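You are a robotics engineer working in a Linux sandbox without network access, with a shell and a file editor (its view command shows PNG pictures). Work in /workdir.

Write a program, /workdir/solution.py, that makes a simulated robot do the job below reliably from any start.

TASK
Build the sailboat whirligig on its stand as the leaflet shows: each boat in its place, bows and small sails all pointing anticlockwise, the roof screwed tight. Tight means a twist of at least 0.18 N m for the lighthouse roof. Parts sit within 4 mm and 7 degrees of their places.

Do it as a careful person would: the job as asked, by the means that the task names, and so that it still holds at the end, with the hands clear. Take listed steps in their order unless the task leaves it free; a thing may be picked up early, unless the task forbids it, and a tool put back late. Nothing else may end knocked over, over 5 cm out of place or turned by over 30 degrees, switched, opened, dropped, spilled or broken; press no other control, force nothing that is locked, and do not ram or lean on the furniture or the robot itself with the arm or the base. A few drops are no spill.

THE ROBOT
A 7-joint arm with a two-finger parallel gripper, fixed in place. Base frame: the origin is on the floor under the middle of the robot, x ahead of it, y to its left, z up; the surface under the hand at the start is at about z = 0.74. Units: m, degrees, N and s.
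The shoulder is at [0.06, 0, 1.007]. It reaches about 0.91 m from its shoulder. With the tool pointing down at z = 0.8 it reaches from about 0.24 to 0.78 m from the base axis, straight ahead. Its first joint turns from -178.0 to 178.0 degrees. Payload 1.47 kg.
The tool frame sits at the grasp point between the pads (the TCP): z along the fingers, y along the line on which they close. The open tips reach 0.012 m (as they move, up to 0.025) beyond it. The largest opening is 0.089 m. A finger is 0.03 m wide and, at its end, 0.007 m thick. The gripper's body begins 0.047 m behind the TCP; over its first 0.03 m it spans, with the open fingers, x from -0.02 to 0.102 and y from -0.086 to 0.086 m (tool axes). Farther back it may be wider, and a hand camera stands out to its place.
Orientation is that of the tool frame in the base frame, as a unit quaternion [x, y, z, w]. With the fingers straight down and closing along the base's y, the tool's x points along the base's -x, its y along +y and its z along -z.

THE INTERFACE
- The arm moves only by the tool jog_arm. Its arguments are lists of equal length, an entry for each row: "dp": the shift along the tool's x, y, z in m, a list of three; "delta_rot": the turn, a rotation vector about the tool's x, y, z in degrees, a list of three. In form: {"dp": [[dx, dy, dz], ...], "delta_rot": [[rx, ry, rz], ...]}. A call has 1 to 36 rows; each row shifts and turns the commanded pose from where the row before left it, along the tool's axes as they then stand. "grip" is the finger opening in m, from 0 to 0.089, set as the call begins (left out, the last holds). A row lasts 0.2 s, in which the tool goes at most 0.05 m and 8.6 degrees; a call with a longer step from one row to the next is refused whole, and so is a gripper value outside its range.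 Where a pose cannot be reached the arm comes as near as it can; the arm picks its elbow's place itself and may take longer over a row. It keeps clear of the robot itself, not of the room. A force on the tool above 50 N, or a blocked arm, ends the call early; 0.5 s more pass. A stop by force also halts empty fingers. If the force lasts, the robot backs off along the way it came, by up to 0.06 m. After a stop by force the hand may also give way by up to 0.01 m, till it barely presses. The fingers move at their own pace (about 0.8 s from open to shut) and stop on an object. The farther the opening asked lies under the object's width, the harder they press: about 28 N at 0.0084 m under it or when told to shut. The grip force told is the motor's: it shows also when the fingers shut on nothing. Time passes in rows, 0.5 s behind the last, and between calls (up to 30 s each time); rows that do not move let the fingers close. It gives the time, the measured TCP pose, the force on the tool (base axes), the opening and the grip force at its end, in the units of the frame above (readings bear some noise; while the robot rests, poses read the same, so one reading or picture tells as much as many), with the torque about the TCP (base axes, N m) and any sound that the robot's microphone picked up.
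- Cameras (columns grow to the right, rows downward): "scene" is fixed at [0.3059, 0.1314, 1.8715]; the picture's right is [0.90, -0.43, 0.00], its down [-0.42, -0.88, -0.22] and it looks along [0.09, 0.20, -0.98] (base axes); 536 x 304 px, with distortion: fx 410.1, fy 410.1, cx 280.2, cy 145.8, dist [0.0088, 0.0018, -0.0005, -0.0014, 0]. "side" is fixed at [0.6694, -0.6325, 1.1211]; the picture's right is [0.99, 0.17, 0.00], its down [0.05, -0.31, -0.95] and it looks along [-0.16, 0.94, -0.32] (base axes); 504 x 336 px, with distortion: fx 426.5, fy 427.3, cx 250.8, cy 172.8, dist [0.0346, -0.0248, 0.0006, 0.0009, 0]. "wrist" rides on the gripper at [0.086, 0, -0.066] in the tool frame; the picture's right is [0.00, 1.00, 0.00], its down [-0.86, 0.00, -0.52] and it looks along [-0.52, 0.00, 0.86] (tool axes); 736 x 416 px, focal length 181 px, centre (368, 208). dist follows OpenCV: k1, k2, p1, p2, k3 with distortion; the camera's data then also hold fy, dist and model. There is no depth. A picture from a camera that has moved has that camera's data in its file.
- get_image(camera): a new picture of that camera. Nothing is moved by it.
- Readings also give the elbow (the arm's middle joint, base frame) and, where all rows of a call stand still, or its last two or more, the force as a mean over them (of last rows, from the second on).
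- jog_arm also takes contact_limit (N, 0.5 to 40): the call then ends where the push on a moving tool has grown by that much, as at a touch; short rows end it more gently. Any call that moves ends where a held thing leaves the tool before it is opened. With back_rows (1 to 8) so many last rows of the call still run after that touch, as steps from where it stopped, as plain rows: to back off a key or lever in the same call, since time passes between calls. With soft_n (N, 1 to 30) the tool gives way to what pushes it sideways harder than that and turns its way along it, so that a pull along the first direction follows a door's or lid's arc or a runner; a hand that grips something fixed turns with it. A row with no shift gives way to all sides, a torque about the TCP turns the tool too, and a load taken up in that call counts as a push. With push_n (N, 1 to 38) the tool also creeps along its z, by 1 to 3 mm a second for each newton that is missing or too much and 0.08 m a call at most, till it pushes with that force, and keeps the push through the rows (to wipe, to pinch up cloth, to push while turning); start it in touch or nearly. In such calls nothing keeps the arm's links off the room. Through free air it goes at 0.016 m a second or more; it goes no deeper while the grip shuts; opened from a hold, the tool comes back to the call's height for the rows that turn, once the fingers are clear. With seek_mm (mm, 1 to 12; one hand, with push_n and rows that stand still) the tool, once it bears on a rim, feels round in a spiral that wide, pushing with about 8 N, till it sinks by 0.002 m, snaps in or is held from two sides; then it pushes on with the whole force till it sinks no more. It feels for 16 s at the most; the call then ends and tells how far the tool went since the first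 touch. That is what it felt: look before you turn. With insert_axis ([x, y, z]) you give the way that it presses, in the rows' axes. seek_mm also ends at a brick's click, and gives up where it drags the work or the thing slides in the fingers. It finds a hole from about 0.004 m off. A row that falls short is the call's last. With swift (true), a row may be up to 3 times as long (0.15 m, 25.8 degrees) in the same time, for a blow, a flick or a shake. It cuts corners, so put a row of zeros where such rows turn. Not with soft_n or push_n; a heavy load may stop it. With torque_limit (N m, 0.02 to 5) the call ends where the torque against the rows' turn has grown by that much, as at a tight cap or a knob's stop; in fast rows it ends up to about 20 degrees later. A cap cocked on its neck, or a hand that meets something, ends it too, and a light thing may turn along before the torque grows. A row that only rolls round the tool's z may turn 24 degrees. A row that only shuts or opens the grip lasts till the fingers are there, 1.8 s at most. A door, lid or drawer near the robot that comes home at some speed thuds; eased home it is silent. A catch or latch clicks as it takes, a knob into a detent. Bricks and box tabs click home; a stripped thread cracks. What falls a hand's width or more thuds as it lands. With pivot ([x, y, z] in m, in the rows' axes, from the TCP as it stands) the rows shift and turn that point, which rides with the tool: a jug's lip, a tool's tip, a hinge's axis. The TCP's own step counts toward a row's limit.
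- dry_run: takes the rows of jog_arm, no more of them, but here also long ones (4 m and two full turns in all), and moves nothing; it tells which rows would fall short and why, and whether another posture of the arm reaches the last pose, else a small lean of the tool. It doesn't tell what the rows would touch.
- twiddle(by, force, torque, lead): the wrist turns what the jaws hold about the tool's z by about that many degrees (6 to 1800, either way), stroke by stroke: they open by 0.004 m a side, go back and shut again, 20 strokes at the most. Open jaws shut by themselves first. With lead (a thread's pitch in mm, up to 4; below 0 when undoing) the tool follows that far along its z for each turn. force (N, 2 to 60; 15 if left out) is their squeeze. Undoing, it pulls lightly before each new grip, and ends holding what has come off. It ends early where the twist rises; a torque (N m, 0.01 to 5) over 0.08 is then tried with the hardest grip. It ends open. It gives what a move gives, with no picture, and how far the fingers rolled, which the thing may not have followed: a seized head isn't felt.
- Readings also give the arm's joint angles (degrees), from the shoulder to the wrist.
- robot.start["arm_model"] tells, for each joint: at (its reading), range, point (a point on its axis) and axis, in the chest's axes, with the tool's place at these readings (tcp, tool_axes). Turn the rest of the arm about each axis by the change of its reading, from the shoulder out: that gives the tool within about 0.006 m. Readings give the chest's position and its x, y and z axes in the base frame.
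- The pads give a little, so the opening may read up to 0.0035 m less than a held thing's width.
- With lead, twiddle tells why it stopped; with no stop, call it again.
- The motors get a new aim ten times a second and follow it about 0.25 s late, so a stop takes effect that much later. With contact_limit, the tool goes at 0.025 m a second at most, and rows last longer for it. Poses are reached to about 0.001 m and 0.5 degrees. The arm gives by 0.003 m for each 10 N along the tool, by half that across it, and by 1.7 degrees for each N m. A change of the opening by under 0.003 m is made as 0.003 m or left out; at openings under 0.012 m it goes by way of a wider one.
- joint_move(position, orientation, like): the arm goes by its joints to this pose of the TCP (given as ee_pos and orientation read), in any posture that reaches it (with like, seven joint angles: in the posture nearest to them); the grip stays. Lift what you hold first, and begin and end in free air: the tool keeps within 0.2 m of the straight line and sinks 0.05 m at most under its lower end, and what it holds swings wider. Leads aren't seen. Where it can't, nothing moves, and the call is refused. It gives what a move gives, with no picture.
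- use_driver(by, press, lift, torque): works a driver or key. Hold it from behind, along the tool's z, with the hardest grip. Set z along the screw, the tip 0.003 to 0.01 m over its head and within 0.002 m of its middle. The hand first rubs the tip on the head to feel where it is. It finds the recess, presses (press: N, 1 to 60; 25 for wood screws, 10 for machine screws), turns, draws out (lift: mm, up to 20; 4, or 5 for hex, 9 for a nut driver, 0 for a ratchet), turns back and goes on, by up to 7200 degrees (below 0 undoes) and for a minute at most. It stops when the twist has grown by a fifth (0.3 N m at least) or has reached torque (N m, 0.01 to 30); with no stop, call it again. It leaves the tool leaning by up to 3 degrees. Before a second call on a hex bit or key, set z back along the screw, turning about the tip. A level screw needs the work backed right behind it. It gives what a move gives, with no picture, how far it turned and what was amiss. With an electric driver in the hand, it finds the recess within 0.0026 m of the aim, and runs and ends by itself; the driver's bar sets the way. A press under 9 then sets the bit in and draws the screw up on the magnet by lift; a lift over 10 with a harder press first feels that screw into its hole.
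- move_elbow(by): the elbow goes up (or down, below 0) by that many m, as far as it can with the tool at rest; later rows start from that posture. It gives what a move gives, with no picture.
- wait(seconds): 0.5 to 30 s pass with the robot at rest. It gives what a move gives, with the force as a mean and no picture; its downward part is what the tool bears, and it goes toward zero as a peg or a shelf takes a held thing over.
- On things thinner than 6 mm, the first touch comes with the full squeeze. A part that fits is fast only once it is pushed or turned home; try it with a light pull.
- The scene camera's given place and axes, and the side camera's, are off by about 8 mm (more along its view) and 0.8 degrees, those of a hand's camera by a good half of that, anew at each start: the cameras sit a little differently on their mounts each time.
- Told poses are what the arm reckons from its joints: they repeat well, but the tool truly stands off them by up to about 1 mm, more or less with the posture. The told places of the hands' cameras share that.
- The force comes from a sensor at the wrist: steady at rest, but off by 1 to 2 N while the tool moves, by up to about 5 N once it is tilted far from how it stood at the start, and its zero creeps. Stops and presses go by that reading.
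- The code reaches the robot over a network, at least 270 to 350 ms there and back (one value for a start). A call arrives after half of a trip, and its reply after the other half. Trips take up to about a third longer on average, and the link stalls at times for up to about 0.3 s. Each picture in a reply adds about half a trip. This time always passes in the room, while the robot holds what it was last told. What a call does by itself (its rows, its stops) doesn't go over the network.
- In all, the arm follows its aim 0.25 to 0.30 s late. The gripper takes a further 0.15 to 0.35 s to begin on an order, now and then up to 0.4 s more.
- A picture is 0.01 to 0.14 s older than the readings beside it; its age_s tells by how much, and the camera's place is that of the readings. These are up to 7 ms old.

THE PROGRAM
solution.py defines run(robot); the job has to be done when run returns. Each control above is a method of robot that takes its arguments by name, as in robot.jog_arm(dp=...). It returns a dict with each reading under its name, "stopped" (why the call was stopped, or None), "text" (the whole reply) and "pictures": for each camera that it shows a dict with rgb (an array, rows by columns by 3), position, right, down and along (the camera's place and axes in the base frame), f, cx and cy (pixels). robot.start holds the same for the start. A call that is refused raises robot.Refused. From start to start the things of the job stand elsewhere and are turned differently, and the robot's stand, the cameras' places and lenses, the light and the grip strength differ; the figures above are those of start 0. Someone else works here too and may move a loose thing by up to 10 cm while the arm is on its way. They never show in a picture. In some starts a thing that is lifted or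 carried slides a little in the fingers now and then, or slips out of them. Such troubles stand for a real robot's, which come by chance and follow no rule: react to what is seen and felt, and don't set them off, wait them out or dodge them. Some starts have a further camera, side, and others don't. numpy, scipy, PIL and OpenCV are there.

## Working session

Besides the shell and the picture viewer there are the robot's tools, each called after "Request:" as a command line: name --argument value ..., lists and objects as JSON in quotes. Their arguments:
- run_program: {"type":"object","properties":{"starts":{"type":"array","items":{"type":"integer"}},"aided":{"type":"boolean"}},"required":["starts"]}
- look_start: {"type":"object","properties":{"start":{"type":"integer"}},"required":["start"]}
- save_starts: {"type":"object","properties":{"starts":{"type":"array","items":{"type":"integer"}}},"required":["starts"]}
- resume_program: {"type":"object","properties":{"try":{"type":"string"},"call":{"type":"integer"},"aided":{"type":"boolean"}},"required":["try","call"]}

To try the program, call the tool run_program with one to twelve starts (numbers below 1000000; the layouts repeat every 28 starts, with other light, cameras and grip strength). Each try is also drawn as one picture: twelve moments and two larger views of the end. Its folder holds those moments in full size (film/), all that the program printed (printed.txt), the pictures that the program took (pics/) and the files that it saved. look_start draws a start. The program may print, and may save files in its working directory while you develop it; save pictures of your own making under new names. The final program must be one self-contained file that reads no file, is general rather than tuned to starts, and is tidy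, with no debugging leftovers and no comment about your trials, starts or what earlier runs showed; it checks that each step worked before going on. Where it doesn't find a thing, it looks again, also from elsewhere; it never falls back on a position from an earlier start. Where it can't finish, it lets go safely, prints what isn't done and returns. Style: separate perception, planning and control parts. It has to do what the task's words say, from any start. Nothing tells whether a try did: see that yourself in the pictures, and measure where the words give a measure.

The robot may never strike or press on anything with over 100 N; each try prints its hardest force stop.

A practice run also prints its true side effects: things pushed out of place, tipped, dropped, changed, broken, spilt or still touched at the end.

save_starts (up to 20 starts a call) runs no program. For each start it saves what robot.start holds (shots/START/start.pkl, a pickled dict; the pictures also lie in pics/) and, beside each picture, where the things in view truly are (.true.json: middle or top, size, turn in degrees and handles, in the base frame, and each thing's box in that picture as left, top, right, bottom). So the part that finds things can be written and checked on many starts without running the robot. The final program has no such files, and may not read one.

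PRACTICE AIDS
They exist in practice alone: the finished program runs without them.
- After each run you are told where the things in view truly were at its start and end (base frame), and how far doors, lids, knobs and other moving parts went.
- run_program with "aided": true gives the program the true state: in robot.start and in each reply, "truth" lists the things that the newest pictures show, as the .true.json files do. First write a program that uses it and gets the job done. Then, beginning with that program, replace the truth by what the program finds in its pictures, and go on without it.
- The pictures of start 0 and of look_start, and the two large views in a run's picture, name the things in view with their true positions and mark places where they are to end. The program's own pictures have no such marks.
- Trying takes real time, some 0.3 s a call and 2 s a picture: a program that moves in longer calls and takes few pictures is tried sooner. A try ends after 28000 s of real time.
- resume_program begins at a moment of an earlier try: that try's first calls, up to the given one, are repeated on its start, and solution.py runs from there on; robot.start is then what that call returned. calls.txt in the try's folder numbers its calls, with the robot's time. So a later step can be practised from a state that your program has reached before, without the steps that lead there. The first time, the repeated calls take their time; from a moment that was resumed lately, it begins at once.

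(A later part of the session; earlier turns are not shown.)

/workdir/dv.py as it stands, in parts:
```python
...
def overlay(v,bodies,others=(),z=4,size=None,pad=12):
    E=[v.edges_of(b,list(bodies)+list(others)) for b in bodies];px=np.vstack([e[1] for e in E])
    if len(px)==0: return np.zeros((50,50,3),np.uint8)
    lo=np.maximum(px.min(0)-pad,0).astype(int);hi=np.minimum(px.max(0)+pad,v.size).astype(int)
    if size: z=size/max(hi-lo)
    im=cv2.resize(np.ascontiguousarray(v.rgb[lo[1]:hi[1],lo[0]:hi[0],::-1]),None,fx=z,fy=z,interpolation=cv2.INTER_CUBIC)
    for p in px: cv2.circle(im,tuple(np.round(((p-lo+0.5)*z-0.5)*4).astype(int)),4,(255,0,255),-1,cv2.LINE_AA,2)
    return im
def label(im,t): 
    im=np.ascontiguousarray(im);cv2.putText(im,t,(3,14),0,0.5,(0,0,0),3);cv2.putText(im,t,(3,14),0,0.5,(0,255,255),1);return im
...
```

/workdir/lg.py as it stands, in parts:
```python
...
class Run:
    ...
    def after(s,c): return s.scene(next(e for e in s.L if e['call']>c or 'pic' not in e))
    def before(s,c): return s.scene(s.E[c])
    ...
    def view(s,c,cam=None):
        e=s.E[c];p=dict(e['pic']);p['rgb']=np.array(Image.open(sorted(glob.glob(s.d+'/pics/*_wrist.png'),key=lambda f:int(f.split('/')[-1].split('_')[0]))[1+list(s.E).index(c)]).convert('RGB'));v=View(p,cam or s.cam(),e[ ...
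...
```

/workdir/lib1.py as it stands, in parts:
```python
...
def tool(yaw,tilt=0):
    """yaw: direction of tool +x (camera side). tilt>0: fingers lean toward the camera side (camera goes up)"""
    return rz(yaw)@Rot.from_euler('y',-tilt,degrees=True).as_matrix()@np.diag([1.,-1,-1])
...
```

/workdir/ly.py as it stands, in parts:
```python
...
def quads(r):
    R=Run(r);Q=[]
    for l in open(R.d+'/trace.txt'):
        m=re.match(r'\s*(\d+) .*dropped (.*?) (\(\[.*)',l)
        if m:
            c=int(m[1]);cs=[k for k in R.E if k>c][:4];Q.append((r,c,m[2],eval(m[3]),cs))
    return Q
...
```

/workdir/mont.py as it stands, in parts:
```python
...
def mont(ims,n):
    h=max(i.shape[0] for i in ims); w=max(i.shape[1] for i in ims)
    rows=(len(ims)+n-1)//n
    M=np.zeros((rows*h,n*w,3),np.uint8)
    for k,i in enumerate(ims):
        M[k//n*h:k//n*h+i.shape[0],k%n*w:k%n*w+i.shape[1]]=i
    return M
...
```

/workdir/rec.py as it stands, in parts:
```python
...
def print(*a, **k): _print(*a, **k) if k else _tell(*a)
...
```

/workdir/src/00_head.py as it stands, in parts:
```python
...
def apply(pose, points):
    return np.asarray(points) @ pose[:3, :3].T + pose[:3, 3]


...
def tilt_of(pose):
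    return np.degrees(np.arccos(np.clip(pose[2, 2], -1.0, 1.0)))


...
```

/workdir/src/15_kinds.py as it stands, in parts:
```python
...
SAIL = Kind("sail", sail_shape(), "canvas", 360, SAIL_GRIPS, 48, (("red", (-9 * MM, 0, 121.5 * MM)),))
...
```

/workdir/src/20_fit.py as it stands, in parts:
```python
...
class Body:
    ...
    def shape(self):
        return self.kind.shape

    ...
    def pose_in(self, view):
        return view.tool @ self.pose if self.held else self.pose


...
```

```bash
cd /workdir && export OMP_NUM_THREADS=1 OPENBLAS_NUM_THREADS=1 && cat > t1.py <<'E'
from lg import *
R=Run('025_start30')
ims=[]
for c in (435,437,442):
    v=R.view(c);S=R.after(c)
    b=S.held or [b for b in S.bodies if b.kind is SAIL and not b.joint][0]
    ims.append(label(overlay(v,[b],S.bodies,size=600,pad=40),str(c)))
    T=[t for t in R.E[c]['truth'] if 'sail' in t['name']]
    print(c,[(t['centre'],t['yaw'],t['tilt']) for t in T if np.linalg.norm(np.array(t['centre'])-v.tool[:3,3])<0.15], apply(b.pose_in(v),b.shape.middle), tilt_of(b.pose_in(v)))
cv2.imwrite('v/a.png',mont(ims,3))
E
python3 t1.py
```

```text
435 [([0.371, 0.348, 0.742], -86.0, 90)] [0.3703 0.3472 0.7427] 89.9831689770972
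437 [([0.378, 0.346, 0.744], -96.0, 91)] [0.3696 0.3562 0.7428] 89.98344738939288
442 [([0.415, 0.225, 0.864], -74.0, 8)] [0.4114 0.2338 0.8725] 0.406473414705935
```

View /workdir/v/a.png

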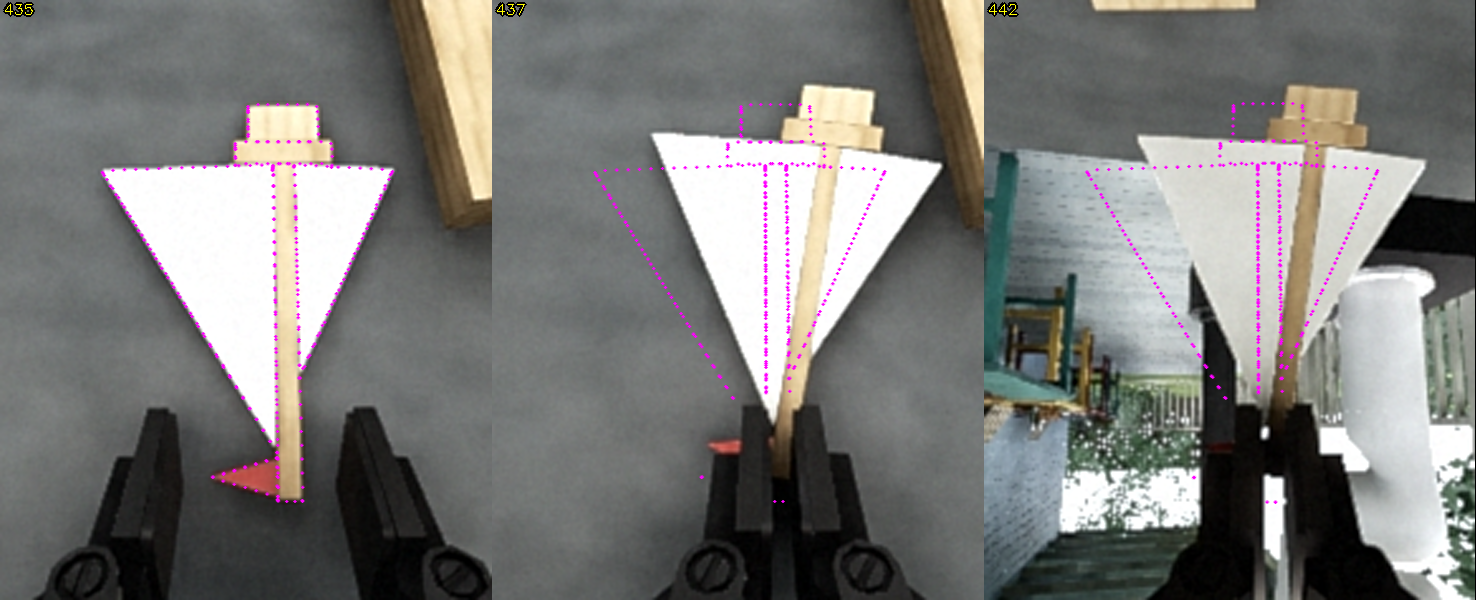

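```bash
cd /workdir && grep "seize sail" runs/02[0-5]*/trace.txt runs/01[5-9]*/trace.txt | grep -v "w 0.004" | sed 's/runs\///; s/\/trace.txt//' | cut -c1-200 | head -60
```

```text
020_start1: 424 1071.3  seize sail True off [-1.   0.6 -0.9] [-0.3 -0.2 -1.4] bias [ 0.  -0.3  0.1] [ 0.   0.5 -0. ] w 0.0053 tilt 0 [ 25  45  14  73 -11  63 120]
020_start1: 463 1167.2  seize sail True off [-1.5 -0.1  0.4] [ 0.1 -0.4 -0.7] bias [ 1.9 -0.1 -0.2] [ 0.   0.9 -0. ] w 0.0053 tilt 0 [ 24  10  21 126  -5  44 -53]
020_start1: 502 1243.7  seize sail True off [-2.1  0.4 -0.3] [-0.1  0.1 -0.9] bias [ 3.1 -0.  -0.5] [ 0.   0.9 -0. ] w 0.0053 tilt 0 [ 21  21  21 112 -10  49 -53]
020_start2: 409 1101.2  seize sail True off [-0.   0.4 -0.1] [ 0.1 -0.2 -1.1] bias [-1.7 -0.  -0.4] [-0.  -1.3 -0. ] w 0.0052 tilt 0 [ 24  42   6  77  -4  62 109]
020_start2: 561 1471.7  seize sail True off [ 0.5  0.1 -0.2] [-0.1 -0.  -0.6] bias [0.4 0.  1.4] [ 0.   1.2 -0. ] w 0.0052 tilt 0 [ 13   7  22 131  -4  43 -64]
020_start3: 443 1144.4  seize sail True off [-1.6  0.5 -0.2] [-0.1 -0.1 -0.9] bias [ 1.2 -0.   0.2] [-0.   2.1  0. ] w 0.0052 tilt 0 [ 24  23   8 108  -4  49 130]
020_start6: 276  822.2  seize sail True off [-0.8  0.6 -0.3] [ 0.1 -0.  -0.7] bias [0.3 0.  0. ] [-0.   0.2 -0. ] w 0.026 tilt 10 [ 29  57  15  48 -15  66  13]
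022_start18: 405 1169.0  seize sail True off [ 0.4 -0.5  0.2] [ 0.1  0.1 -0.2] bias [ 0.4 -0.1 -0.2] [-0.   0.7 -0. ] w 0.0053 tilt 0 [ 62  27  30 106 -17  52 -11]
022_start6: 387 1211.0  seize sail True off [ 0.1 -0.9 -0.5] [ 0.2  0.1 -0.3] bias [ 0.  -1.2  0.1] [0.6 0.  0. ] w 0.026 tilt 20 [ 24  46  18  71 -22  46  19]
022_start6: 474 1433.5  seize sail True off [-0.3 -1.   0.2] [ 0.2 -0.2  0. ] bias [-0.1 -1.3 -0.1] [ 0.6 -0.2  0. ] w 0.026 tilt 20 [ 32  45   6  72 -10  44  14]
024_start13: 688 2106.0  seize sail True off [-3.  -1.7  1.3] [ 0.6 -0.5  0.3] bias [ 0.2 -1.1 -1.5] [ 0.6 -0.5  0. ] w 0.026 tilt 35 [ 48  43  12  86 -36  78 -36]
024_start16: 779 2174.1  seize sail True off [ 0.6  0.  -0.2] [-0.   0.  -0.3] bias [ 0.3 -0.6  0.3] [0.6 0.9 0. ] w 0.005 tilt 10 [ 54   2  -2 135  -9  51 -37]
024_start16: 894 2512.3  seize sail False off [-0.1 -1.3  0.1] [ 0.1  0.  -0.1] bias [ 1.3 -0.6  0.7] [ 0.4  1.1 -0. ] w 0.0137 tilt 42 [   0   62    0   56   17  100 -160]
024_start25:1218 3777.4  seize sail False off [ 0.4  0.8 -0.9] [-0.4  0.4  0. ] bias [ 0.9  0.5 -0.4] [-0.8  1.  -0. ] w 0.0137 tilt 42 [  17   64    3   56   37   79 -124]
024_start25:1339 4312.5  seize sail False off [-1.8 -0.6  0. ] [ 0.2 -0.3  0. ] bias [-0.5 -0.   2.5] [ 0.1 -1.4 -0. ] w 0.014 tilt 35 [  13   68   19   50   15   79 -120]
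024_start27: 765 2097.8  seize sail True off [-0.9 -0.2  0.3] [ 0. -0.  0.] bias [-0.7 -0.1  1.1] [0.1 0.5 0. ] w 0.005 tilt 28 [ 66  59  18  53  13  60 -77]
024_start27: 819 2267.3  seize sail True off [-0.5  0.8 -0.2] [-0.3 -0.1  0.1] bias [ 0.1 -0.1  0.6] [-0.1  0.8  0. ] w 0.005 tilt 0 [ 90  50  -9  63   7  67 115]
024_start27: 873 2435.1  seize sail True off [-0.4  0.5  0.2] [-0.2 -0.4  0. ] bias [-0.2  0.6 -0.5] [-0.5  0.4 -0. ] w 0.005 tilt 0 [ 87  36   1  87   0  57 -58]
024_start27: 928 2601.6  seize sail True off [-1.   0.5 -0.8] [-0.3 -0.3 -0. ] bias [0.4 0.2 0.9] [-0.3  1.4  0. ] w 0.005 tilt 0 [ 76  26  17 104  -9  51 -48]
024_start27: 986 2755.4  seize sail True off [-0.1 -0.3 -0.7] [ 0.2 -0.3 -0.3] bias [-2.1 -0.7  0.5] [-0.1 -1.5  0. ] w 0.0112 tilt 35 [  44   40   31  108   30   30 -100]
024_start27:1040 2926.9  seize sail False off [0.  0.5 0.7] [0.4 0.1 0.1] bias [0.3 0.3 2. ] [-0.2 -1.8 -0. ] w 0.0135 tilt 10 [ 98  71  -7  41  15  62 132]
024_start27:1094 3097.9  seize sail False off [ 0.6  0.2 -0.2] [0.  0.  0.1] bias [-0.2  0.4 -1.9] [ 0.3  0.9 -0. ] w 0.0139 tilt 6 [108  62 -14  56   9  59 136]
025_start30: 437 1287.0  seize sail False off [-0.2  9.1 -0.4] [0.1 0.3 0.1] bias [-0.5 -0.7  3.3] [ 0.1 -2.   0. ] w 0.0072 tilt 42 [ 58  12   8 146 -93  37 146]
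025_start30: 553 1673.6  seize sail True off [ 0.2 -0.5 -0.2] [ 0.5 -0.1 -0.9] bias [-0.4  0.5 -1.6] [-0.8 -0.6  0. ] w 0.0112 tilt 28 [ 148  -20 -121  160   33  -23  -42]
025_start30: 607 1877.3  seize sail True off [ 0.4 -0.5  0.3] [ 0.7 -0.  -0.6] bias [ 2.8  0.4 -1.8] [-0.4  0.9  0. ] w 0.0108 tilt 28 [ 148  -20 -120  161   35  -23  -43]
025_start30: 661 2084.9  seize sail True off [-0.4 -1.1  0.3] [ 0.4  0.1 -0.6] bias [ 0.7  0.7 -2.1] [-1.4  0.8  0. ] w 0.0112 tilt 28 [ 150  -18 -124  162   29  -22  -37]
025_start30: 715 2299.3  seize sail True off [-0.8 -0.   1.1] [-0.   0.4 -0.3] bias [-0.5 -0.  -0.8] [-0.4 -0.3  0. ] w 0.012 tilt 28 [ 150  -17 -124  162   28  -21  -35]
025_start34: 627 1694.0  seize sail True off [-0.2  0.6 -0.1] [ 0.3 -0.3 -0.3] bias [ 0.4  0.6 -1.3] [-0.3 -0.5 -0. ] w 0.026 tilt 20 [ 24  46  19  72 -24  45  22]
025_start34:1204 3473.5  seize sail True off [0.6 0.8 0.2] [ 0.  -0.1 -0. ] bias [ 2.9  0.9 -2.3] [-0.4  0.3  0. ] w 0.0228 tilt 20 [ 27  14   6 141  50  18 -94]
025_start34:1230 3567.2  seize sail False off [ 0.8 10.7  0.1] [-0.4  0.2 -0.3] bias [1.7 1.2 1. ] [-0.7 -0.4 -0. ] w 0.0 tilt 55 [ 54  40  -6 157  -4 -72   5]
025_start34:1291 3805.3  seize sail True off [-0.6  8.9  1. ] [ 0.1 -0.4 -0.2] bias [ 0.2 -1.8  0.4] [ 1.3 -0.8 -0. ] w 0.0068 tilt 28 [  21   19   24  136 -100   13  108]
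025_start34:1319 3902.1  seize sail False off [-0.2 11.  -0.4] [-0.2 -0.1 -0.4] bias [ 2.9  0.1 -1.8] [-0.6  1.6  0. ] w 0.0 tilt 55 [ 66  43 -20 148 -10 -66  15]
025_start34:1380 4144.8  seize sail False off [ 0.7 10.3 -0.4] [-0.3  0.3 -0.1] bias [ 2.6 -1.  -0.2] [0.9 1.2 0. ] w 0.0 tilt 55 [-74 -57 129 148  -4 -56  53]
025_start34:1442 4388.7  seize sail False off [-0.   8.7  0.7] [-0.  -0.  -0.2] bias [0.3 0.2 1.7] [ 0.3 -1.3 -0. ] w 0.0071 tilt 35 [  66   25  -18  125 -104    6  128]
025_start34:1527 4708.7  seize sail False off [-1.   9.8 -0.5] [-0.2 -0.   0.1] bias [0.3 0.1 0.8] [-0.1 -0.2 -0. ] w 0.0 tilt 55 [ 82  52   1  84 -44  85 145]
025_start34:1593 4953.0  seize sail True off [-2.1  0.  -1. ] [ 0.2 -0.4 -0.3] bias [-0.   0.1  0.1] [-0.1 -0.9  0. ] w 0.026 tilt 55 [ 78  64   2  60 -36 101 147]
025_start39: 561 1578.3  seize sail True off [-0.8  0.2  0.3] [0.  0.1 0.1] bias [ 1.5  0.3 -1.2] [-0.5  0.7 -0. ] w 0.0227 tilt 20 [ 97  66 -20  49   5  82 138]
025_start39: 586 1664.4  seize sail False off [-1.3  9.3  0.8] [ 0.  -0.3  0.2] bias [ 1.4  0.4 -1.7] [0.1 0.9 0. ] w 0.0 tilt 42 [105  40   8 100 -67  51 126]
025_start39: 651 1913.6  seize sail False off [-0.4  8.9  0.8] [ 0.1 -0.1 -0.1] bias [-1.1  0.8  0. ] [-0.7 -0.5  0. ] w 0.0072 tilt 42 [102  47  13  89 -62  63 128]
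025_start39: 719 2171.4  seize sail False off [-0.3  9.5 -0.1] [-0.2 -0.   0. ] bias [ 0.1 -0.2  0.9] [-0.1 -0.4 -0. ] w 0.0072 tilt 42 [100  60  18  66 -56  80 130]
025_start39: 785 2421.4  seize sail False off [-0.4  9.3 -0.3] [-0.2 -0.1  0.2] bias [-0.7 -0.4  0.6] [ 0.8 -0.2  0. ] w 0.0 tilt 42 [105  72  11  42 -47  91 129]
025_start39: 850 2665.1  seize sail False off [0.7 9.2 0.2] [-0.1  0.3 -0.1] bias [ 0.6 -0.3  1.6] [-0.2 -0.5  0. ] w 0.0072 tilt 20 [108  67 -20  46   3  81 133]
025_start39: 875 2755.1  seize sail False off [-1.9  9.9  1.1] [-0.  -0.3  0.2] bias [-2.   0.1  1.6] [ 0.3 -1.6 -0. ] w 0.0072 tilt 42 [104  41   8  99 -66  53 126]
019_start11: 303  815.2  seize sail off [ 0.9 -0.1  0.7] [ 0.6 -0.4 -0.1] bias [-0.5 -0.4 -1.3] [ 0.  -0.9  0. ] w 0.0052 tilt 20 [ 87  65 -16  36  -1  93 127]
019_start9: 294  801.3  seize sail off [-0.   0.5 -0.8] [ 0.   0.2 -0.2] bias [ 0.3  0.1 -0.4] [ 0. -0.  0.] w 0.026 tilt 28 [ 74  58  25  55 -41  48  41]
```

```bash
cd /workdir && sed -n '420,440p' runs/025_start30/calls.txt | cut -c1-160; grep -v "hardest press\|move_elbow\|mounted\|sight stand\|joint_move None\|wait None\|sight rack\|closely\|true held [^w]\| held True\|let go\|down taps" runs/025_start34/trace.txt | awk '$1>=225' | cut -c1-170 | head -150
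```

```text
420 1222.2 s get_image
421 1227.3 s jog_arm
422 1227.7 s get_image
423 1232.8 s jog_arm
424 1234.5 s move_elbow
425 1234.9 s get_image
426 1240.0 s jog_arm
427 1240.4 s get_image
428 1265.0 s jog_arm
429 1269.8 s jog_arm
430 1275.0 s joint_move
431 1279.1 s jog_arm
432 1279.5 s get_image
433 1281.0 s jog_arm
434 1284.5 s jog_arm
435 1284.9 s get_image
436 1287.0 s jog_arm
437 1287.4 s get_image
438 1289.9 s jog_arm
439 1295.1 s jog_arm
440 1298.2 s joint_move
 250  633.0 Trouble: the gallery disc didn't go onto the stand.
 260  656.8 set down
 293  755.4  sight gallery disc True [ 1.8 -2.4  0. ] [0. 0. 0.] 0.75 0.94
 296  761.3  sight gallery disc True [0.2 0.7 0. ] [0. 0. 0.] 0.57 0.82
 298  763.9  seize gallery disc True off [ 0.7 -0.3 -0.4] [-0.   0.1 -0. ] bias [-1.8  0.5  1.5] [ 0.  -1.1 -0. ] w 0.0529 tilt 0 [ 25  10  10 144  -4  26   3]
 382  902.9  sight lantern bead True [-0.1 -0.3  0. ] [0. 0. 0.] 0.83 0.97
 385  908.7  sight lantern bead True [0.1 0.  0. ] [0. 0. 0.] 0.83 0.91
 387  911.4  seize lantern bead True off [ 1.   0.6 -0.3] [ 0.2  0.1 -0.1] bias [-1.5  0.4  1.2] [-0.2  1.6  0. ] w 0.0299 tilt 0 [-15  54 -16  71  15  57  -3]
 399  944.6  sight roof True [-0.2 -0.8  0. ] [0. 0. 0.] 0.81 0.98
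 402  950.6  sight roof True [ 0.2 -0.3  0. ] [0. 0. 0.] 0.68 0.89
 404  953.1  seize roof True off [-0.1  0.1 -0.3] [-0.1 -0.  -0.1] bias [0.5 0.3 0.1] [-0.1 -0.7 -0. ] w 0.0399 tilt 0 [  6  32 -10 109   8  40 -83]
 417 1014.9   . twiddle None [  5  -7  -3 128   0  59   0] 0.0585 [0.4852, 0.011, 0.9471]
 420 1048.2   . twiddle None [  3  -7  -1 128   0  59   1] 0.0585 [0.4852, 0.0112, 0.946]
 423 1081.5   . twiddle None [  2  -7  -1 129   0  59   0] 0.0585 [0.4838, 0.0109, 0.9454]
 426 1115.2   . twiddle None [  1  -7   0 129   0  58   0] 0.0585 [0.4844, 0.0109, 0.9446]
 429 1131.7   . twiddle the twist at the wrist rose to the torque asked for [  0  -8   2 129   0  58  24] 0.0585 [0.4834, 0.0115, 0.9447]
 437 1147.9  sight red hull True [-1.3 -1.2  0. ] [ 0.  0. -0.] 0.82 0.94
 440 1153.5  sight red hull True [ 0.2 -0.3  0. ] [0.  0.  0.1] 0.76 0.92
 442 1156.3  seize red hull True off [-0.7 -0.9  0.1] [ 0.4 -0.  -0.1] bias [-1.7  0.1  1.6] [-0.4 -0.6  0. ] w 0.036 tilt 0 [-19   3 -10 152   0  25  40]
 470 1214.8  sight blue hull True [ 0.8 -1.3  0. ] [ 0.   0.  -0.3] 0.65 0.93
 473 1220.7  sight blue hull True [-0.8 -0.1  0. ] [ 0.   0.  -0.2] 0.72 0.89
 475 1223.5  seize blue hull True off [ 1.3  0.3 -0. ] [ 0.   0.1 -0. ] bias [-1.7 -0.1  1.6] [-0.3 -0.9 -0. ] w 0.036 tilt 0 [-26  31 -20 112  16  40 121]
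 477 1231.2 STOP jog_arm stopped in row 18: the held thing left the tool; the commanded pose is now the measured one
 477 1231.2   . jog_arm stopped in row 18: the held thing left the tool; the commanded pose is now the measured one [-12   3 -15 104   1  73  96] 0.024 [0.4986, -0.2238, 
 477 1231.2   ! ['heard: thud']
 477 1231.2 Trouble: stopped in row 18: the held thing left the tool; the commanded pose is now the measured one.
 515 1349.5 made out blue hull lead [ 0.501 -0.24   0.752] 0.83 ('', array([ 0.501, -0.242,  0.752]), 0) true ([0.502, -0.241, 0.752], 0)
 519 1379.3  sight blue hull True [0.5 0.1 0. ] [0. 0. 0.] 0.67 0.93
 522 1385.3  sight blue hull True [-0.1  0.1  0. ] [ 0.   0.  -0.1] 0.66 0.90
 524 1388.3  seize blue hull True off [0.4 0.6 0.2] [-0.1  0.1  0.3] bias [-1.1  0.1  0.9] [-0.8 -0.6 -0. ] w 0.036 tilt 0 [ -9  25 -21 121  15  36  91]
 526 1394.2 STOP jog_arm stopped in row 8: the held thing left the tool; the commanded pose is now the measured one
 526 1394.2   . jog_arm stopped in row 8: the held thing left the tool; the commanded pose is now the measured one [ -4   5 -27 103   2  73 100] 0.0236 [0.4932, -0.2504, 
 526 1394.2   ! ['heard: thud']
 526 1394.2 Trouble: stopped in row 8: the held thing left the tool; the commanded pose is now the measured one.
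 564 1511.9 made out blue hull lead [ 0.5   -0.242  0.752] 0.81 ('', array([ 0.5  , -0.243,  0.752]), 0) true ([0.501, -0.242, 0.752], 0)
 568 1539.5  sight blue hull True [ 0.3 -0.  -0. ] [ 0.   0.  -0.3] 0.75 0.93
 571 1545.2  sight blue hull True [-0.5  0.3  0. ] [0.  0.  0.2] 0.67 0.90
 573 1548.2  seize blue hull True off [ 0.3  0.5 -0.1] [ 0.2 -0.   0. ] bias [-0.1  0.  -0.1] [-0.6  0.  -0. ] w 0.036 tilt 0 [-10  25 -21 121  15  36  91]
 586 1589.4  sight orange hull True [ 0.7 -0.1  0. ] [0. 0. 0.] 0.67 0.91
 589 1595.1  sight orange hull True [-0.3 -0.3  0. ] [0.  0.  0.1] 0.71 0.74
 591 1597.8  seize orange hull True off [-1.1  0.1  1. ] [-0.2 -0.1  0. ] bias [-0.9  0.2  0.3] [-0.  -0.5  0. ] w 0.036 tilt 0 [-21  51 -23  77  22  56 -88]
 603 1630.3  sight green hull True [ 1.5 -1.5  0. ] [0.  0.  0.4] 0.79 0.94
 606 1636.2  sight green hull True [-0.2  0.4  0. ] [0. 0. 0.] 0.79 0.92
 608 1638.9  seize green hull True off [-0.5 -0.4 -0.5] [ 0.3 -0.1 -0. ] bias [-0.7  0.2  0.9] [-0.4 -0.3 -0. ] w 0.036 tilt 10 [-39  72 -23  40  26  61 -16]
 622 1683.7  sight sail True [-1.7  1.8  0. ] [0.  0.  0.5] 0.78 0.65
 625 1689.3  sight sail True [0.4 0.  0. ] [0.  0.  0.1] 0.76 0.63
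 627 1694.0  seize sail True off [-0.2  0.6 -0.1] [ 0.3 -0.3 -0.3] bias [ 0.4  0.6 -1.3] [-0.3 -0.5 -0. ] w 0.026 tilt 20 [ 24  46  19  72 -24  45  22]
 631 1704.1    true held wooden sail [ 0.2 -1.1  0.6] 1
 641 1732.2  sight sail True [ 0.6 -0.7  0. ] [ 0.  0. -0.] 0.82 0.21
 644 1737.9  sight sail True [-0.3  0.2 -0. ] [0. 0. 0.] 0.78 0.15
 646 1740.8  seize sail True off [-0.6  0.3 -0. ] [-0.1 -0.2 -0. ] bias [0.2 0.  0.8] [ 0.1  0.9 -0. ] w 0.0048 tilt 0 [ 18  34  23  93 -15  56 -72]
 649 1751.4    true held wooden sail [-1.8 -1.  31.6] 2
 701 1835.6 Trouble: the sail didn't go onto the red hull.
 708 1854.1    true held wooden sail [-16.2  -0.8  40.2] 16
 717 1881.0 set down
 755 2006.9 made out sail lead [0.585 0.57  0.83 ] 0.00 None true ([0.599, 0.4, 0.81], 0)
 764 2058.4 made out sail lead [0.375 0.26  0.795] 0.53 ('', array([0.384, 0.257, 0.798]), 25) true ([0.384, 0.258, 0.797], 26)
 773 2116.5 made out sail lead [0.29 0.01 0.83] 0.00 None true ([0.384, 0.258, 0.797], 26)
 782 2174.9 made out sail lead [0.525 0.57  0.83 ] 0.00 None true ([0.599, 0.4, 0.81], 0)
 791 2223.8 made out sail lead [0.645 0.57  0.83 ] 0.00 None true ([0.599, 0.4, 0.81], 0)
 800 2282.6 made out sail lead [0.384 0.257 0.798] 0.55 ('', array([0.384, 0.258, 0.798]), 25) true ([0.384, 0.258, 0.797], 26)
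 804 2324.4  sight sail True [ 0.7 -1.1  0. ] [-0.   0.   0.4] 0.83 0.50
 807 2329.7  sight sail True [ 1.6 -0.2  0. ] [-0.  0.  0.] 0.84 0.18
 809 2332.1  seize sail True off [1.4 0.1 0.3] [ 0.  -0.  -0.1] bias [-3.2  0.8  2.4] [-0.4  0.1  0. ] w 0.0048 tilt 0 [ 35   1   3 139   0  40  49]
 812 2339.0    true held wooden sail [-2.8 -0.6  1.3] 1
 871 2438.2  sight sail True [-1.6  0.9  0. ] [0.  0.  0.2] 0.87 0.40
 874 2443.7  sight sail True [ 0.2 -0.5 -0. ] [ 0.   0.  -0.1] 0.81 0.18
 876 2446.3  seize sail True off [ 1.3 -0.4  0. ] [0.  0.4 0.3] bias [-1.   0.2 -0.9] [ 0.3 -1.2 -0. ] w 0.0048 tilt 0 [33 47  4 68 -3 65 99]
 879 2452.1 Trouble: INJECTED sail at [0.6  0.39 0.97].
 916 2571.7 made out sail lead [0.585 0.57  0.83 ] 0.00 None true ([0.593, 0.412, 0.81], 14)
 925 2624.9 made out sail lead [0.595 0.415 0.795] 0.61 ('', array([0.594, 0.411, 0.81 ]), 14) true ([0.593, 0.412, 0.81], 14)
 934 2671.9 made out sail lead [0.525 0.57  0.83 ] 0.00 None true ([0.593, 0.412, 0.81], 14)
 943 2727.9 made out sail lead [0.645 0.57  0.83 ] 0.00 None true ([0.593, 0.412, 0.81], 14)
 952 2786.7 made out sail lead [0.64  0.375 0.795] 0.65 ('', array([0.594, 0.411, 0.81 ]), 14) true ([0.593, 0.412, 0.81], 14)
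 971 2893.5 made out sail lead [0.594 0.411 0.81 ] 0.63 ('', array([0.594, 0.411, 0.81 ]), 14) true ([0.593, 0.412, 0.81], 14)
 975 2927.0  sight sail True [ 0.3 -0.2  0. ] [ 0.  -0.  -0.3] 0.91 0.47
 978 2932.3  sight sail True [-0.2  0.3  0. ] [ 0.   0.  -0.3] 0.84 0.23
 980 2934.5  seize sail True off [-0.7  0.   0.3] [ 0.  -0.1  0.4] bias [-2.   0.5 -0.7] [-0.2 -2.3  0. ] w 0.0048 tilt 10 [ 53  53 -24  61   9  71  98]
 983 2945.1    true held wooden sail [-0.7 -0.5  7.4] 2
1057 3061.5 Trouble: the sail didn't go onto the orange hull.
1065 3083.0    true held wooden sail [-0.5 -0.6  8.3] 1
1133 3201.4 set down
1169 3321.7 made out sail lead [0.41  0.205 0.745] 0.82 ('', array([0.406, 0.186, 0.743]), 90) true ([0.406, 0.187, 0.742], 90)
1172 3358.2  sight sail True [-0.2  0.2  0. ] [ 0.   0.  -0.4] 0.77 0.21
1175 3363.8  sight sail True [ 0.1 -0.4  0. ] [0. 0. 0.] 0.74 0.13
1177 3366.8  seize sail True off [-0.3  1.3 -0.4] [-0.  -0.1 -0.3] bias [-0.7  0.3  0.6] [0.1 0.9 0. ] w 0.0048 tilt 0 [ 38  20  -1 112   0  48 -80]
1180 3375.7    true held wooden sail [-0.6 -0.8 -0.1] 0
1196 3427.8 made out sail lead [0.406 0.186 0.743] 0.82 ('', array([0.406, 0.186, 0.743]), 90) true ([0.406, 0.187, 0.742], 90)
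1199 3465.8  sight sail True [-0.8  0.8  0. ] [-0.   0.   0.3] 0.79 0.63
1202 3471.1  sight sail True [0.3 0.2 0. ] [-0.  -0.   0.2] 0.78 0.35
1204 3473.5  seize sail True off [0.6 0.8 0.2] [ 0.  -0.1 -0. ] bias [ 2.9  0.9 -2.3] [-0.4  0.3  0. ] w 0.0228 tilt 20 [ 27  14   6 141  50  18 -94]
1212 3491.2 set down
1220 3515.0 made out sail lead [0.394 0.398 0.743] 0.83 ('', array([0.394, 0.398, 0.743]), 90) true ([0.393, 0.4, 0.742], 90)
1225 3559.4  sight sail True [0.  0.6 0. ] [0.  0.  0.3] 0.89 0.83
1228 3564.7  sight sail True [0.4 0.  0. ] [ 0. -0. -0.] 0.85 0.83
1230 3567.2  seize sail False off [ 0.8 10.7  0.1] [-0.4  0.2 -0.3] bias [1.7 1.2 1. ] [-0.7 -0.4 -0. ] w 0.0 tilt 55 [ 54  40  -6 157  -4 -72   5]
1231 3569.8 Trouble: the jaws didn't shut well on the sail.
1272 3700.1 made out sail lead [0.42  0.405 0.745] 0.82 ('', array([0.408, 0.4  , 0.743]), 90) true ([0.407, 0.402, 0.742], 90)
1282 3757.6 made out sail lead [0.408 0.4   0.743] 0.82 ('', array([0.408, 0.4  , 0.743]), 90) true ([0.407, 0.402, 0.742], 90)
1286 3797.3  sight sail True [-0.  -0.3  0. ] [-0.  -0.   0.2] 0.87 0.81
1289 3802.7  sight sail True [0.5 0.3 0. ] [ 0.  -0.   0.1] 0.85 0.81
1291 3805.3  seize sail True off [-0.6  8.9  1. ] [ 0.1 -0.4 -0.2] bias [ 0.2 -1.8  0.4] [ 1.3 -0.8 -0. ] w 0.0068 tilt 28 [  21   19   24  136 -100   13  108]
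1298 3821.2 set down
1308 3848.4 made out sail lead [0.42  0.429 0.743] 0.82 ('', array([0.422, 0.435, 0.743]), 90) true ([0.421, 0.437, 0.742], 90)
1314 3894.2  sight sail True [-0.3  0.7  0. ] [-0.  -0.   0.4] 0.89 0.83
1317 3899.4  sight sail True [ 0.4 -0.3  0. ] [-0.  0. -0.] 0.85 0.83
1319 3902.1  seize sail False off [-0.2 11.  -0.4] [-0.2 -0.1 -0.4] bias [ 2.9  0.1 -1.8] [-0.6  1.6  0. ] w 0.0 tilt 55 [ 66  43 -20 148 -10 -66  15]
1320 3904.6 Trouble: the jaws didn't shut well on the sail.
1361 4032.5 made out sail lead [0.445 0.45  0.745] 0.84 ('', array([0.43 , 0.443, 0.743]), 90) true ([0.43, 0.444, 0.742], 90)
1370 4088.8 made out sail lead [0.43  0.443 0.743] 0.84 ('', array([0.43 , 0.443, 0.743]), 90) true ([0.43, 0.444, 0.742], 90)
1375 4137.1  sight sail True [0.1 0.2 0. ] [ 0.  -0.   0.4] 0.89 0.81
1378 4142.4  sight sail True [ 0.3 -0.5  0. ] [ 0.   0.  -0.1] 0.83 0.80
1380 4144.8  seize sail False off [ 0.7 10.3 -0.4] [-0.3  0.3 -0.1] bias [ 2.6 -1.  -0.2] [0.9 1.2 0. ] w 0.0 tilt 55 [-74 -57 129 148  -4 -56  53]
1381 4147.2 Trouble: the jaws didn't shut well on the sail.
1424 4280.0 made out sail lead [0.46  0.45  0.745] 0.83 ('', array([0.443, 0.447, 0.743]), 90) true ([0.442, 0.448, 0.742], 90)
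1433 4338.6 made out sail lead [0.443 0.447 0.743] 0.82 ('', array([0.442, 0.447, 0.743]), 90) true ([0.442, 0.448, 0.742], 90)
1437 4381.0  sight sail True [ 0.1 -0.2  0. ] [0.  0.  0.2] 0.91 0.89
1440 4386.3  sight sail True [0.2 0.3 0. ] [-0.   0.   0.1] 0.87 0.86
1442 4388.7  seize sail False off [-0.   8.7  0.7] [-0.  -0.  -0.2] bias [0.3 0.2 1.7] [ 0.3 -1.3 -0. ] w 0.0071 tilt 35 [  66   25  -18  125 -104    6  128]
1450 4409.9 set down
1455 4421.9  sight sail False [0. 0. 0.] [0. 0. 0.] 0.07 -0.04
1455 4421.9 Trouble: the sail isn't where it was.
1495 4545.4 made out sail lead [0.35  0.425 0.745] 0.77 ('', array([0.339, 0.438, 0.743]), 90) true ([0.339, 0.439, 0.742], 90)
1517 4655.7 made out sail lead [0.339 0.438 0.743] 0.78 ('', array([0.339, 0.438, 0.743]), 90) true ([0.339, 0.439, 0.742], 90)
1522 4700.7  sight sail True [0.6 0.1 0. ] [0.  0.  0.4] 0.87 0.85
1525 4706.0  sight sail True [ 0.  -0.1  0. ] [ 0.   0.  -0.1] 0.85 0.78
1527 4708.7  seize sail False off [-1.   9.8 -0.5] [-0.2 -0.   0.1] bias [0.3 0.1 0.8] [-0.1 -0.2 -0. ] w 0.0 tilt 55 [ 82  52   1  84 -44  85 145]
1528 4711.2 Trouble: the jaws didn't shut well on the sail.
1572 4846.6 made out sail lead [0.345 0.41  0.745] 0.77 ('', array([0.342, 0.425, 0.743]), 90) true ([0.341, 0.426, 0.742], 90)
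1583 4907.4 made out sail lead [0.342 0.425 0.743] 0.80 ('', array([0.342, 0.425, 0.743]), 90) true ([0.341, 0.426, 0.742], 90)
1588 4945.4  sight sail True [ 0.3 -0.1  0. ] [-0.   0.   0.1] 0.90 0.82
1591 4950.6  sight sail True [0.1 0.1 0. ] [-0.  -0.   0.2] 0.86 0.84
1593 4953.0  seize sail True off [-2.1  0.  -1. ] [ 0.2 -0.4 -0.3] bias [-0.   0.1  0.1] [-0.1 -0.9  0. ] w 0.026 tilt 55 [ 78  64   2  60 -36 101 147]
1596 4966.5 STOP joint_move the held thing left the tool; the commanded pose is now the measured one
1596 4966.5   . joint_move the held thing left the tool; the commanded pose is now the measured one [ 52  16   0  74 -14  90 -93] 0.0 [0.4502, 0.3937, 1.1174]
1596 4966.5   ! ['heard: thud']
1600 4980.0  held False [ 1.1  1.2 -1.5] [ 0.   1.2 -0. ] free [ 1.   0.6 -1.4] [-0.6  0.9 -0. ] 0.22 [  64   -1  -25  137  -36   11 -135]
1600 4980.0 Trouble: the sail isn't seen between the fingers.
1606 4998.8 Not done: sail on the orange hull.
1606 4998.8 END cpu 1414 real 3491
```

```bash
cd /workdir && awk '($1>=168 && $1<=252) || ($1>=641 && $1<=712) || ($1>=978 && $1<=1070)' runs/025_start34/trace.txt | grep -v "hardest press\|move_elbow None" | cut -c1-330 | head -90
```

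```text
 169  499.1  down taps 1 [0.2] F [-0.3, 0.1, 0.5]
 169  499.1  let go [ 0.8 -0.1  0.2] F [-0.3, 0.1, 0.5]
 173  505.0  sight stand True [-0.6  0.3 -0. ] [ 0.   0.  -0.1] 0.65 0.49
 173  505.0  mounted black tower piece -0.3 yaw 26.2
 176  514.1  sight gallery disc True [-1.1 -1.5  0. ] [0. 0. 0.] 0.71 0.97
 179  520.1  sight gallery disc True [ 0.6 -0.1  0. ] [0. 0. 0.] 0.67 0.87
 181  522.4  seize gallery disc True off [ 0.2 -0.3 -0.4] [ 0.  -0.1  0.4] bias [-1.7  0.3  1.6] [ 0.1 -1.3 -0. ] w 0.0532 tilt 0 [-20  23 -12 124   8  33  -9]
 184  529.2    true held gallery disc [ 0.5 -1.1  0.5] 0
 184  529.2  sight stand True [ 0.6 -0.4  0. ] [0.  0.  0.1] 0.78 0.59
 184  529.2  closely stand [ 0.1 -0.5  0. ] [0. 0. 0.] 0.86
 184  529.2  held True [ 1.5  0.7 -1.7] [-0.   3.7  0. ] free [-1.2 -0.2  1. ] [ 0.  -0.8  0. ] 0.84 [ -3 -15   0 131   0  64   1]
 250  633.0  down taps 33 [43.6 43.8 43.7 43.8 43.6 42.6 43.7 34.7 34.7 36.9 36.2 34.8 35.  34.7 35.3 37.5 39.5 40.8 43.7 43.2 43.7 43.8 43.5 42.9 42.6 42.4 43.7 43.7 43.7 43.7 42.8 43.2 43.7] F [0.0, 0.3, -0.1]
 250  633.0 Trouble: the gallery disc didn't go onto the stand.
 251  634.9   . wait None [ -1  -5   2 124   1  64   5] 0.0529 [0.4853, 0.0124, 0.9517]
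 641 1732.2  sight rack True [ 0.6 -0.7  0. ] [ 0.  0. -0.] 0.96 0.64
 641 1732.2  closely sail [ 0.1 -0.   0. ] [ 0.   0.  -0.3] 0.82
 641 1732.2  sight sail True [ 0.6 -0.7  0. ] [ 0.  0. -0.] 0.82 0.21
 644 1737.9  sight rack True [-0.3  0.2 -0. ] [0. 0. 0.] 0.93 0.61
 644 1737.9  closely sail [-0.2 -0.2  0. ] [ 0.   0.  -0.6] 0.80
 644 1737.9  sight sail True [-0.3  0.2 -0. ] [0. 0. 0.] 0.78 0.15
 646 1740.8  seize sail True off [-0.6  0.3 -0. ] [-0.1 -0.2 -0. ] bias [0.2 0.  0.8] [ 0.1  0.9 -0. ] w 0.0048 tilt 0 [ 18  34  23  93 -15  56 -72]
 649 1751.4    true held wooden sail [-1.8 -1.  31.6] 2
 649 1751.4  sight stand True [-1.2 -0.2 -0. ] [ 0.   0.  -0.1] 0.66 0.54
 649 1751.4  closely red hull [-0.3  0.8  0. ] [ 0.  -0.  -0.3] 0.91
 649 1751.4  held True [-2.   0.6 -1.5] [ 0.  -1.5  0. ] free [-1.8  0.2  0.2] [-0.2 -0.6  0. ] 0.87 [ 12   5   0 114   0  61  75]
 701 1835.6  down taps 26 [31.9 32.3 32.3 32.6 32.5 33.1 33.2 33.4 34.  33.9 34.3 34.5 34.6 35.  35.3 35.7 35.8 36.  36.3 36.3 36.7 37.  37.2 37.3 37.6 37.8] F [-3.5, -0.2, 2.8]
 701 1835.6 Trouble: the sail didn't go onto the red hull.
 702 1837.4   . wait None [ 12  12  -1 105  -2  62  76] 0.0068 [0.5849, 0.0906, 0.948]
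 706 1847.5   . joint_move None [ 11 -10  -1 101   0  89   0] 0.0048 [0.4735, 0.0735, 1.1294]
 708 1854.1    true held wooden sail [-16.2  -0.8  40.2] 16
 708 1854.1  sight rack True [0.3 0.4 0. ] [0.  0.  0.1] 0.93 0.70
 708 1854.1  closely rack [-0.1  0.2  0. ] [ 0.   0.  -0.1] 0.96
 708 1854.1  held True [-2.3 -0.7 -1.4] [ 0.  -2.2  0. ] free [ 0.1 -0.3 -0.3] [ 0.3 -0.   0. ] 0.60 [ 22  36  14  81  -8  63 -80]
 710 1860.7   . wait None [ 22  30  17  93  -6  55 -79] 0.0083 [0.5491, 0.3582, 0.8794]
 978 2932.3  sight sail True [-0.2  0.3  0. ] [ 0.   0.  -0.3] 0.84 0.23
 980 2934.5  seize sail True off [-0.7  0.   0.3] [ 0.  -0.1  0.4] bias [-2.   0.5 -0.7] [-0.2 -2.3  0. ] w 0.0048 tilt 10 [ 53  53 -24  61   9  71  98]
 983 2945.1    true held wooden sail [-0.7 -0.5  7.4] 2
 983 2945.1  sight stand True [ 1.6 -2.7  0. ] [ 0.   0.  -0.1] 0.43 0.52
 983 2945.1  closely orange hull [-0.4 -0.4  0. ] [-0.   0.  -0.4] 0.90
 983 2945.1  held True [ 4.1  0.5 -1.5] [ 0.   1.9 -0. ] free [ 4.5 -0.1 -1.2] [ 0.1  2.  -0. ] 0.92 [ 35 -47 -41 148 -25  74  77]
1057 3061.5  down taps 37 [21.8 21.5 21.7 21.3 21.8 21.6 20.5 21.6 20.3 20.6 21.7  8.1  7.7  8.1  7.9  7.8  7.8  8.   7.9  7.9  8.   7.8  7.9  7.6  8.   8.1  8.   7.8  7.8  8.1  8.   8.   8.   7.7  7.8  7.7  8. ] F [0.7, 0.3, 0.5]
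1057 3061.5 Trouble: the sail didn't go onto the orange hull.
1058 3063.4   . wait None [ 36 -30 -46 144 -19  62  68] 0.0048 [0.3887, -0.0694, 0.9204]
1062 3073.5   . joint_move None [ -9 -10  -1 101   0  89   0] 0.0048 [0.4735, -0.0727, 1.1297]
1065 3083.0    true held wooden sail [-0.5 -0.6  8.3] 1
1065 3083.0  sight rack True [ 0.  -0.1  0. ] [ 0.   0.  -0.1] 0.93 0.55
1065 3083.0  closely rack [-0.1  0.1  0. ] [ 0.   0.  -0.1] 0.94
1065 3083.0  held True [0.4 0.1 0. ] [0. 0. 0.] free [ 3.7 -0.3 -1.3] [ 0.5  2.  -0. ] 0.88 [ 20  38  22  78 -21  68 -72]
```

```bash
cd /workdir && export OMP_NUM_THREADS=1 OPENBLAS_NUM_THREADS=1 && cat > t1.py <<'E'
from lg import *
R=Run('025_start34')
ims=[]
for c in (646,649,708,980,983):
    v=R.view(c);S=R.after(c)
    b=S.held or R.before(c).held
    ims.append(label(overlay(v,[b],S.bodies,size=480,pad=60),str(c)))
cv2.imwrite('v/a.png',mont(ims,3))
E
python3 t1.py
```

```text
(no output)
```

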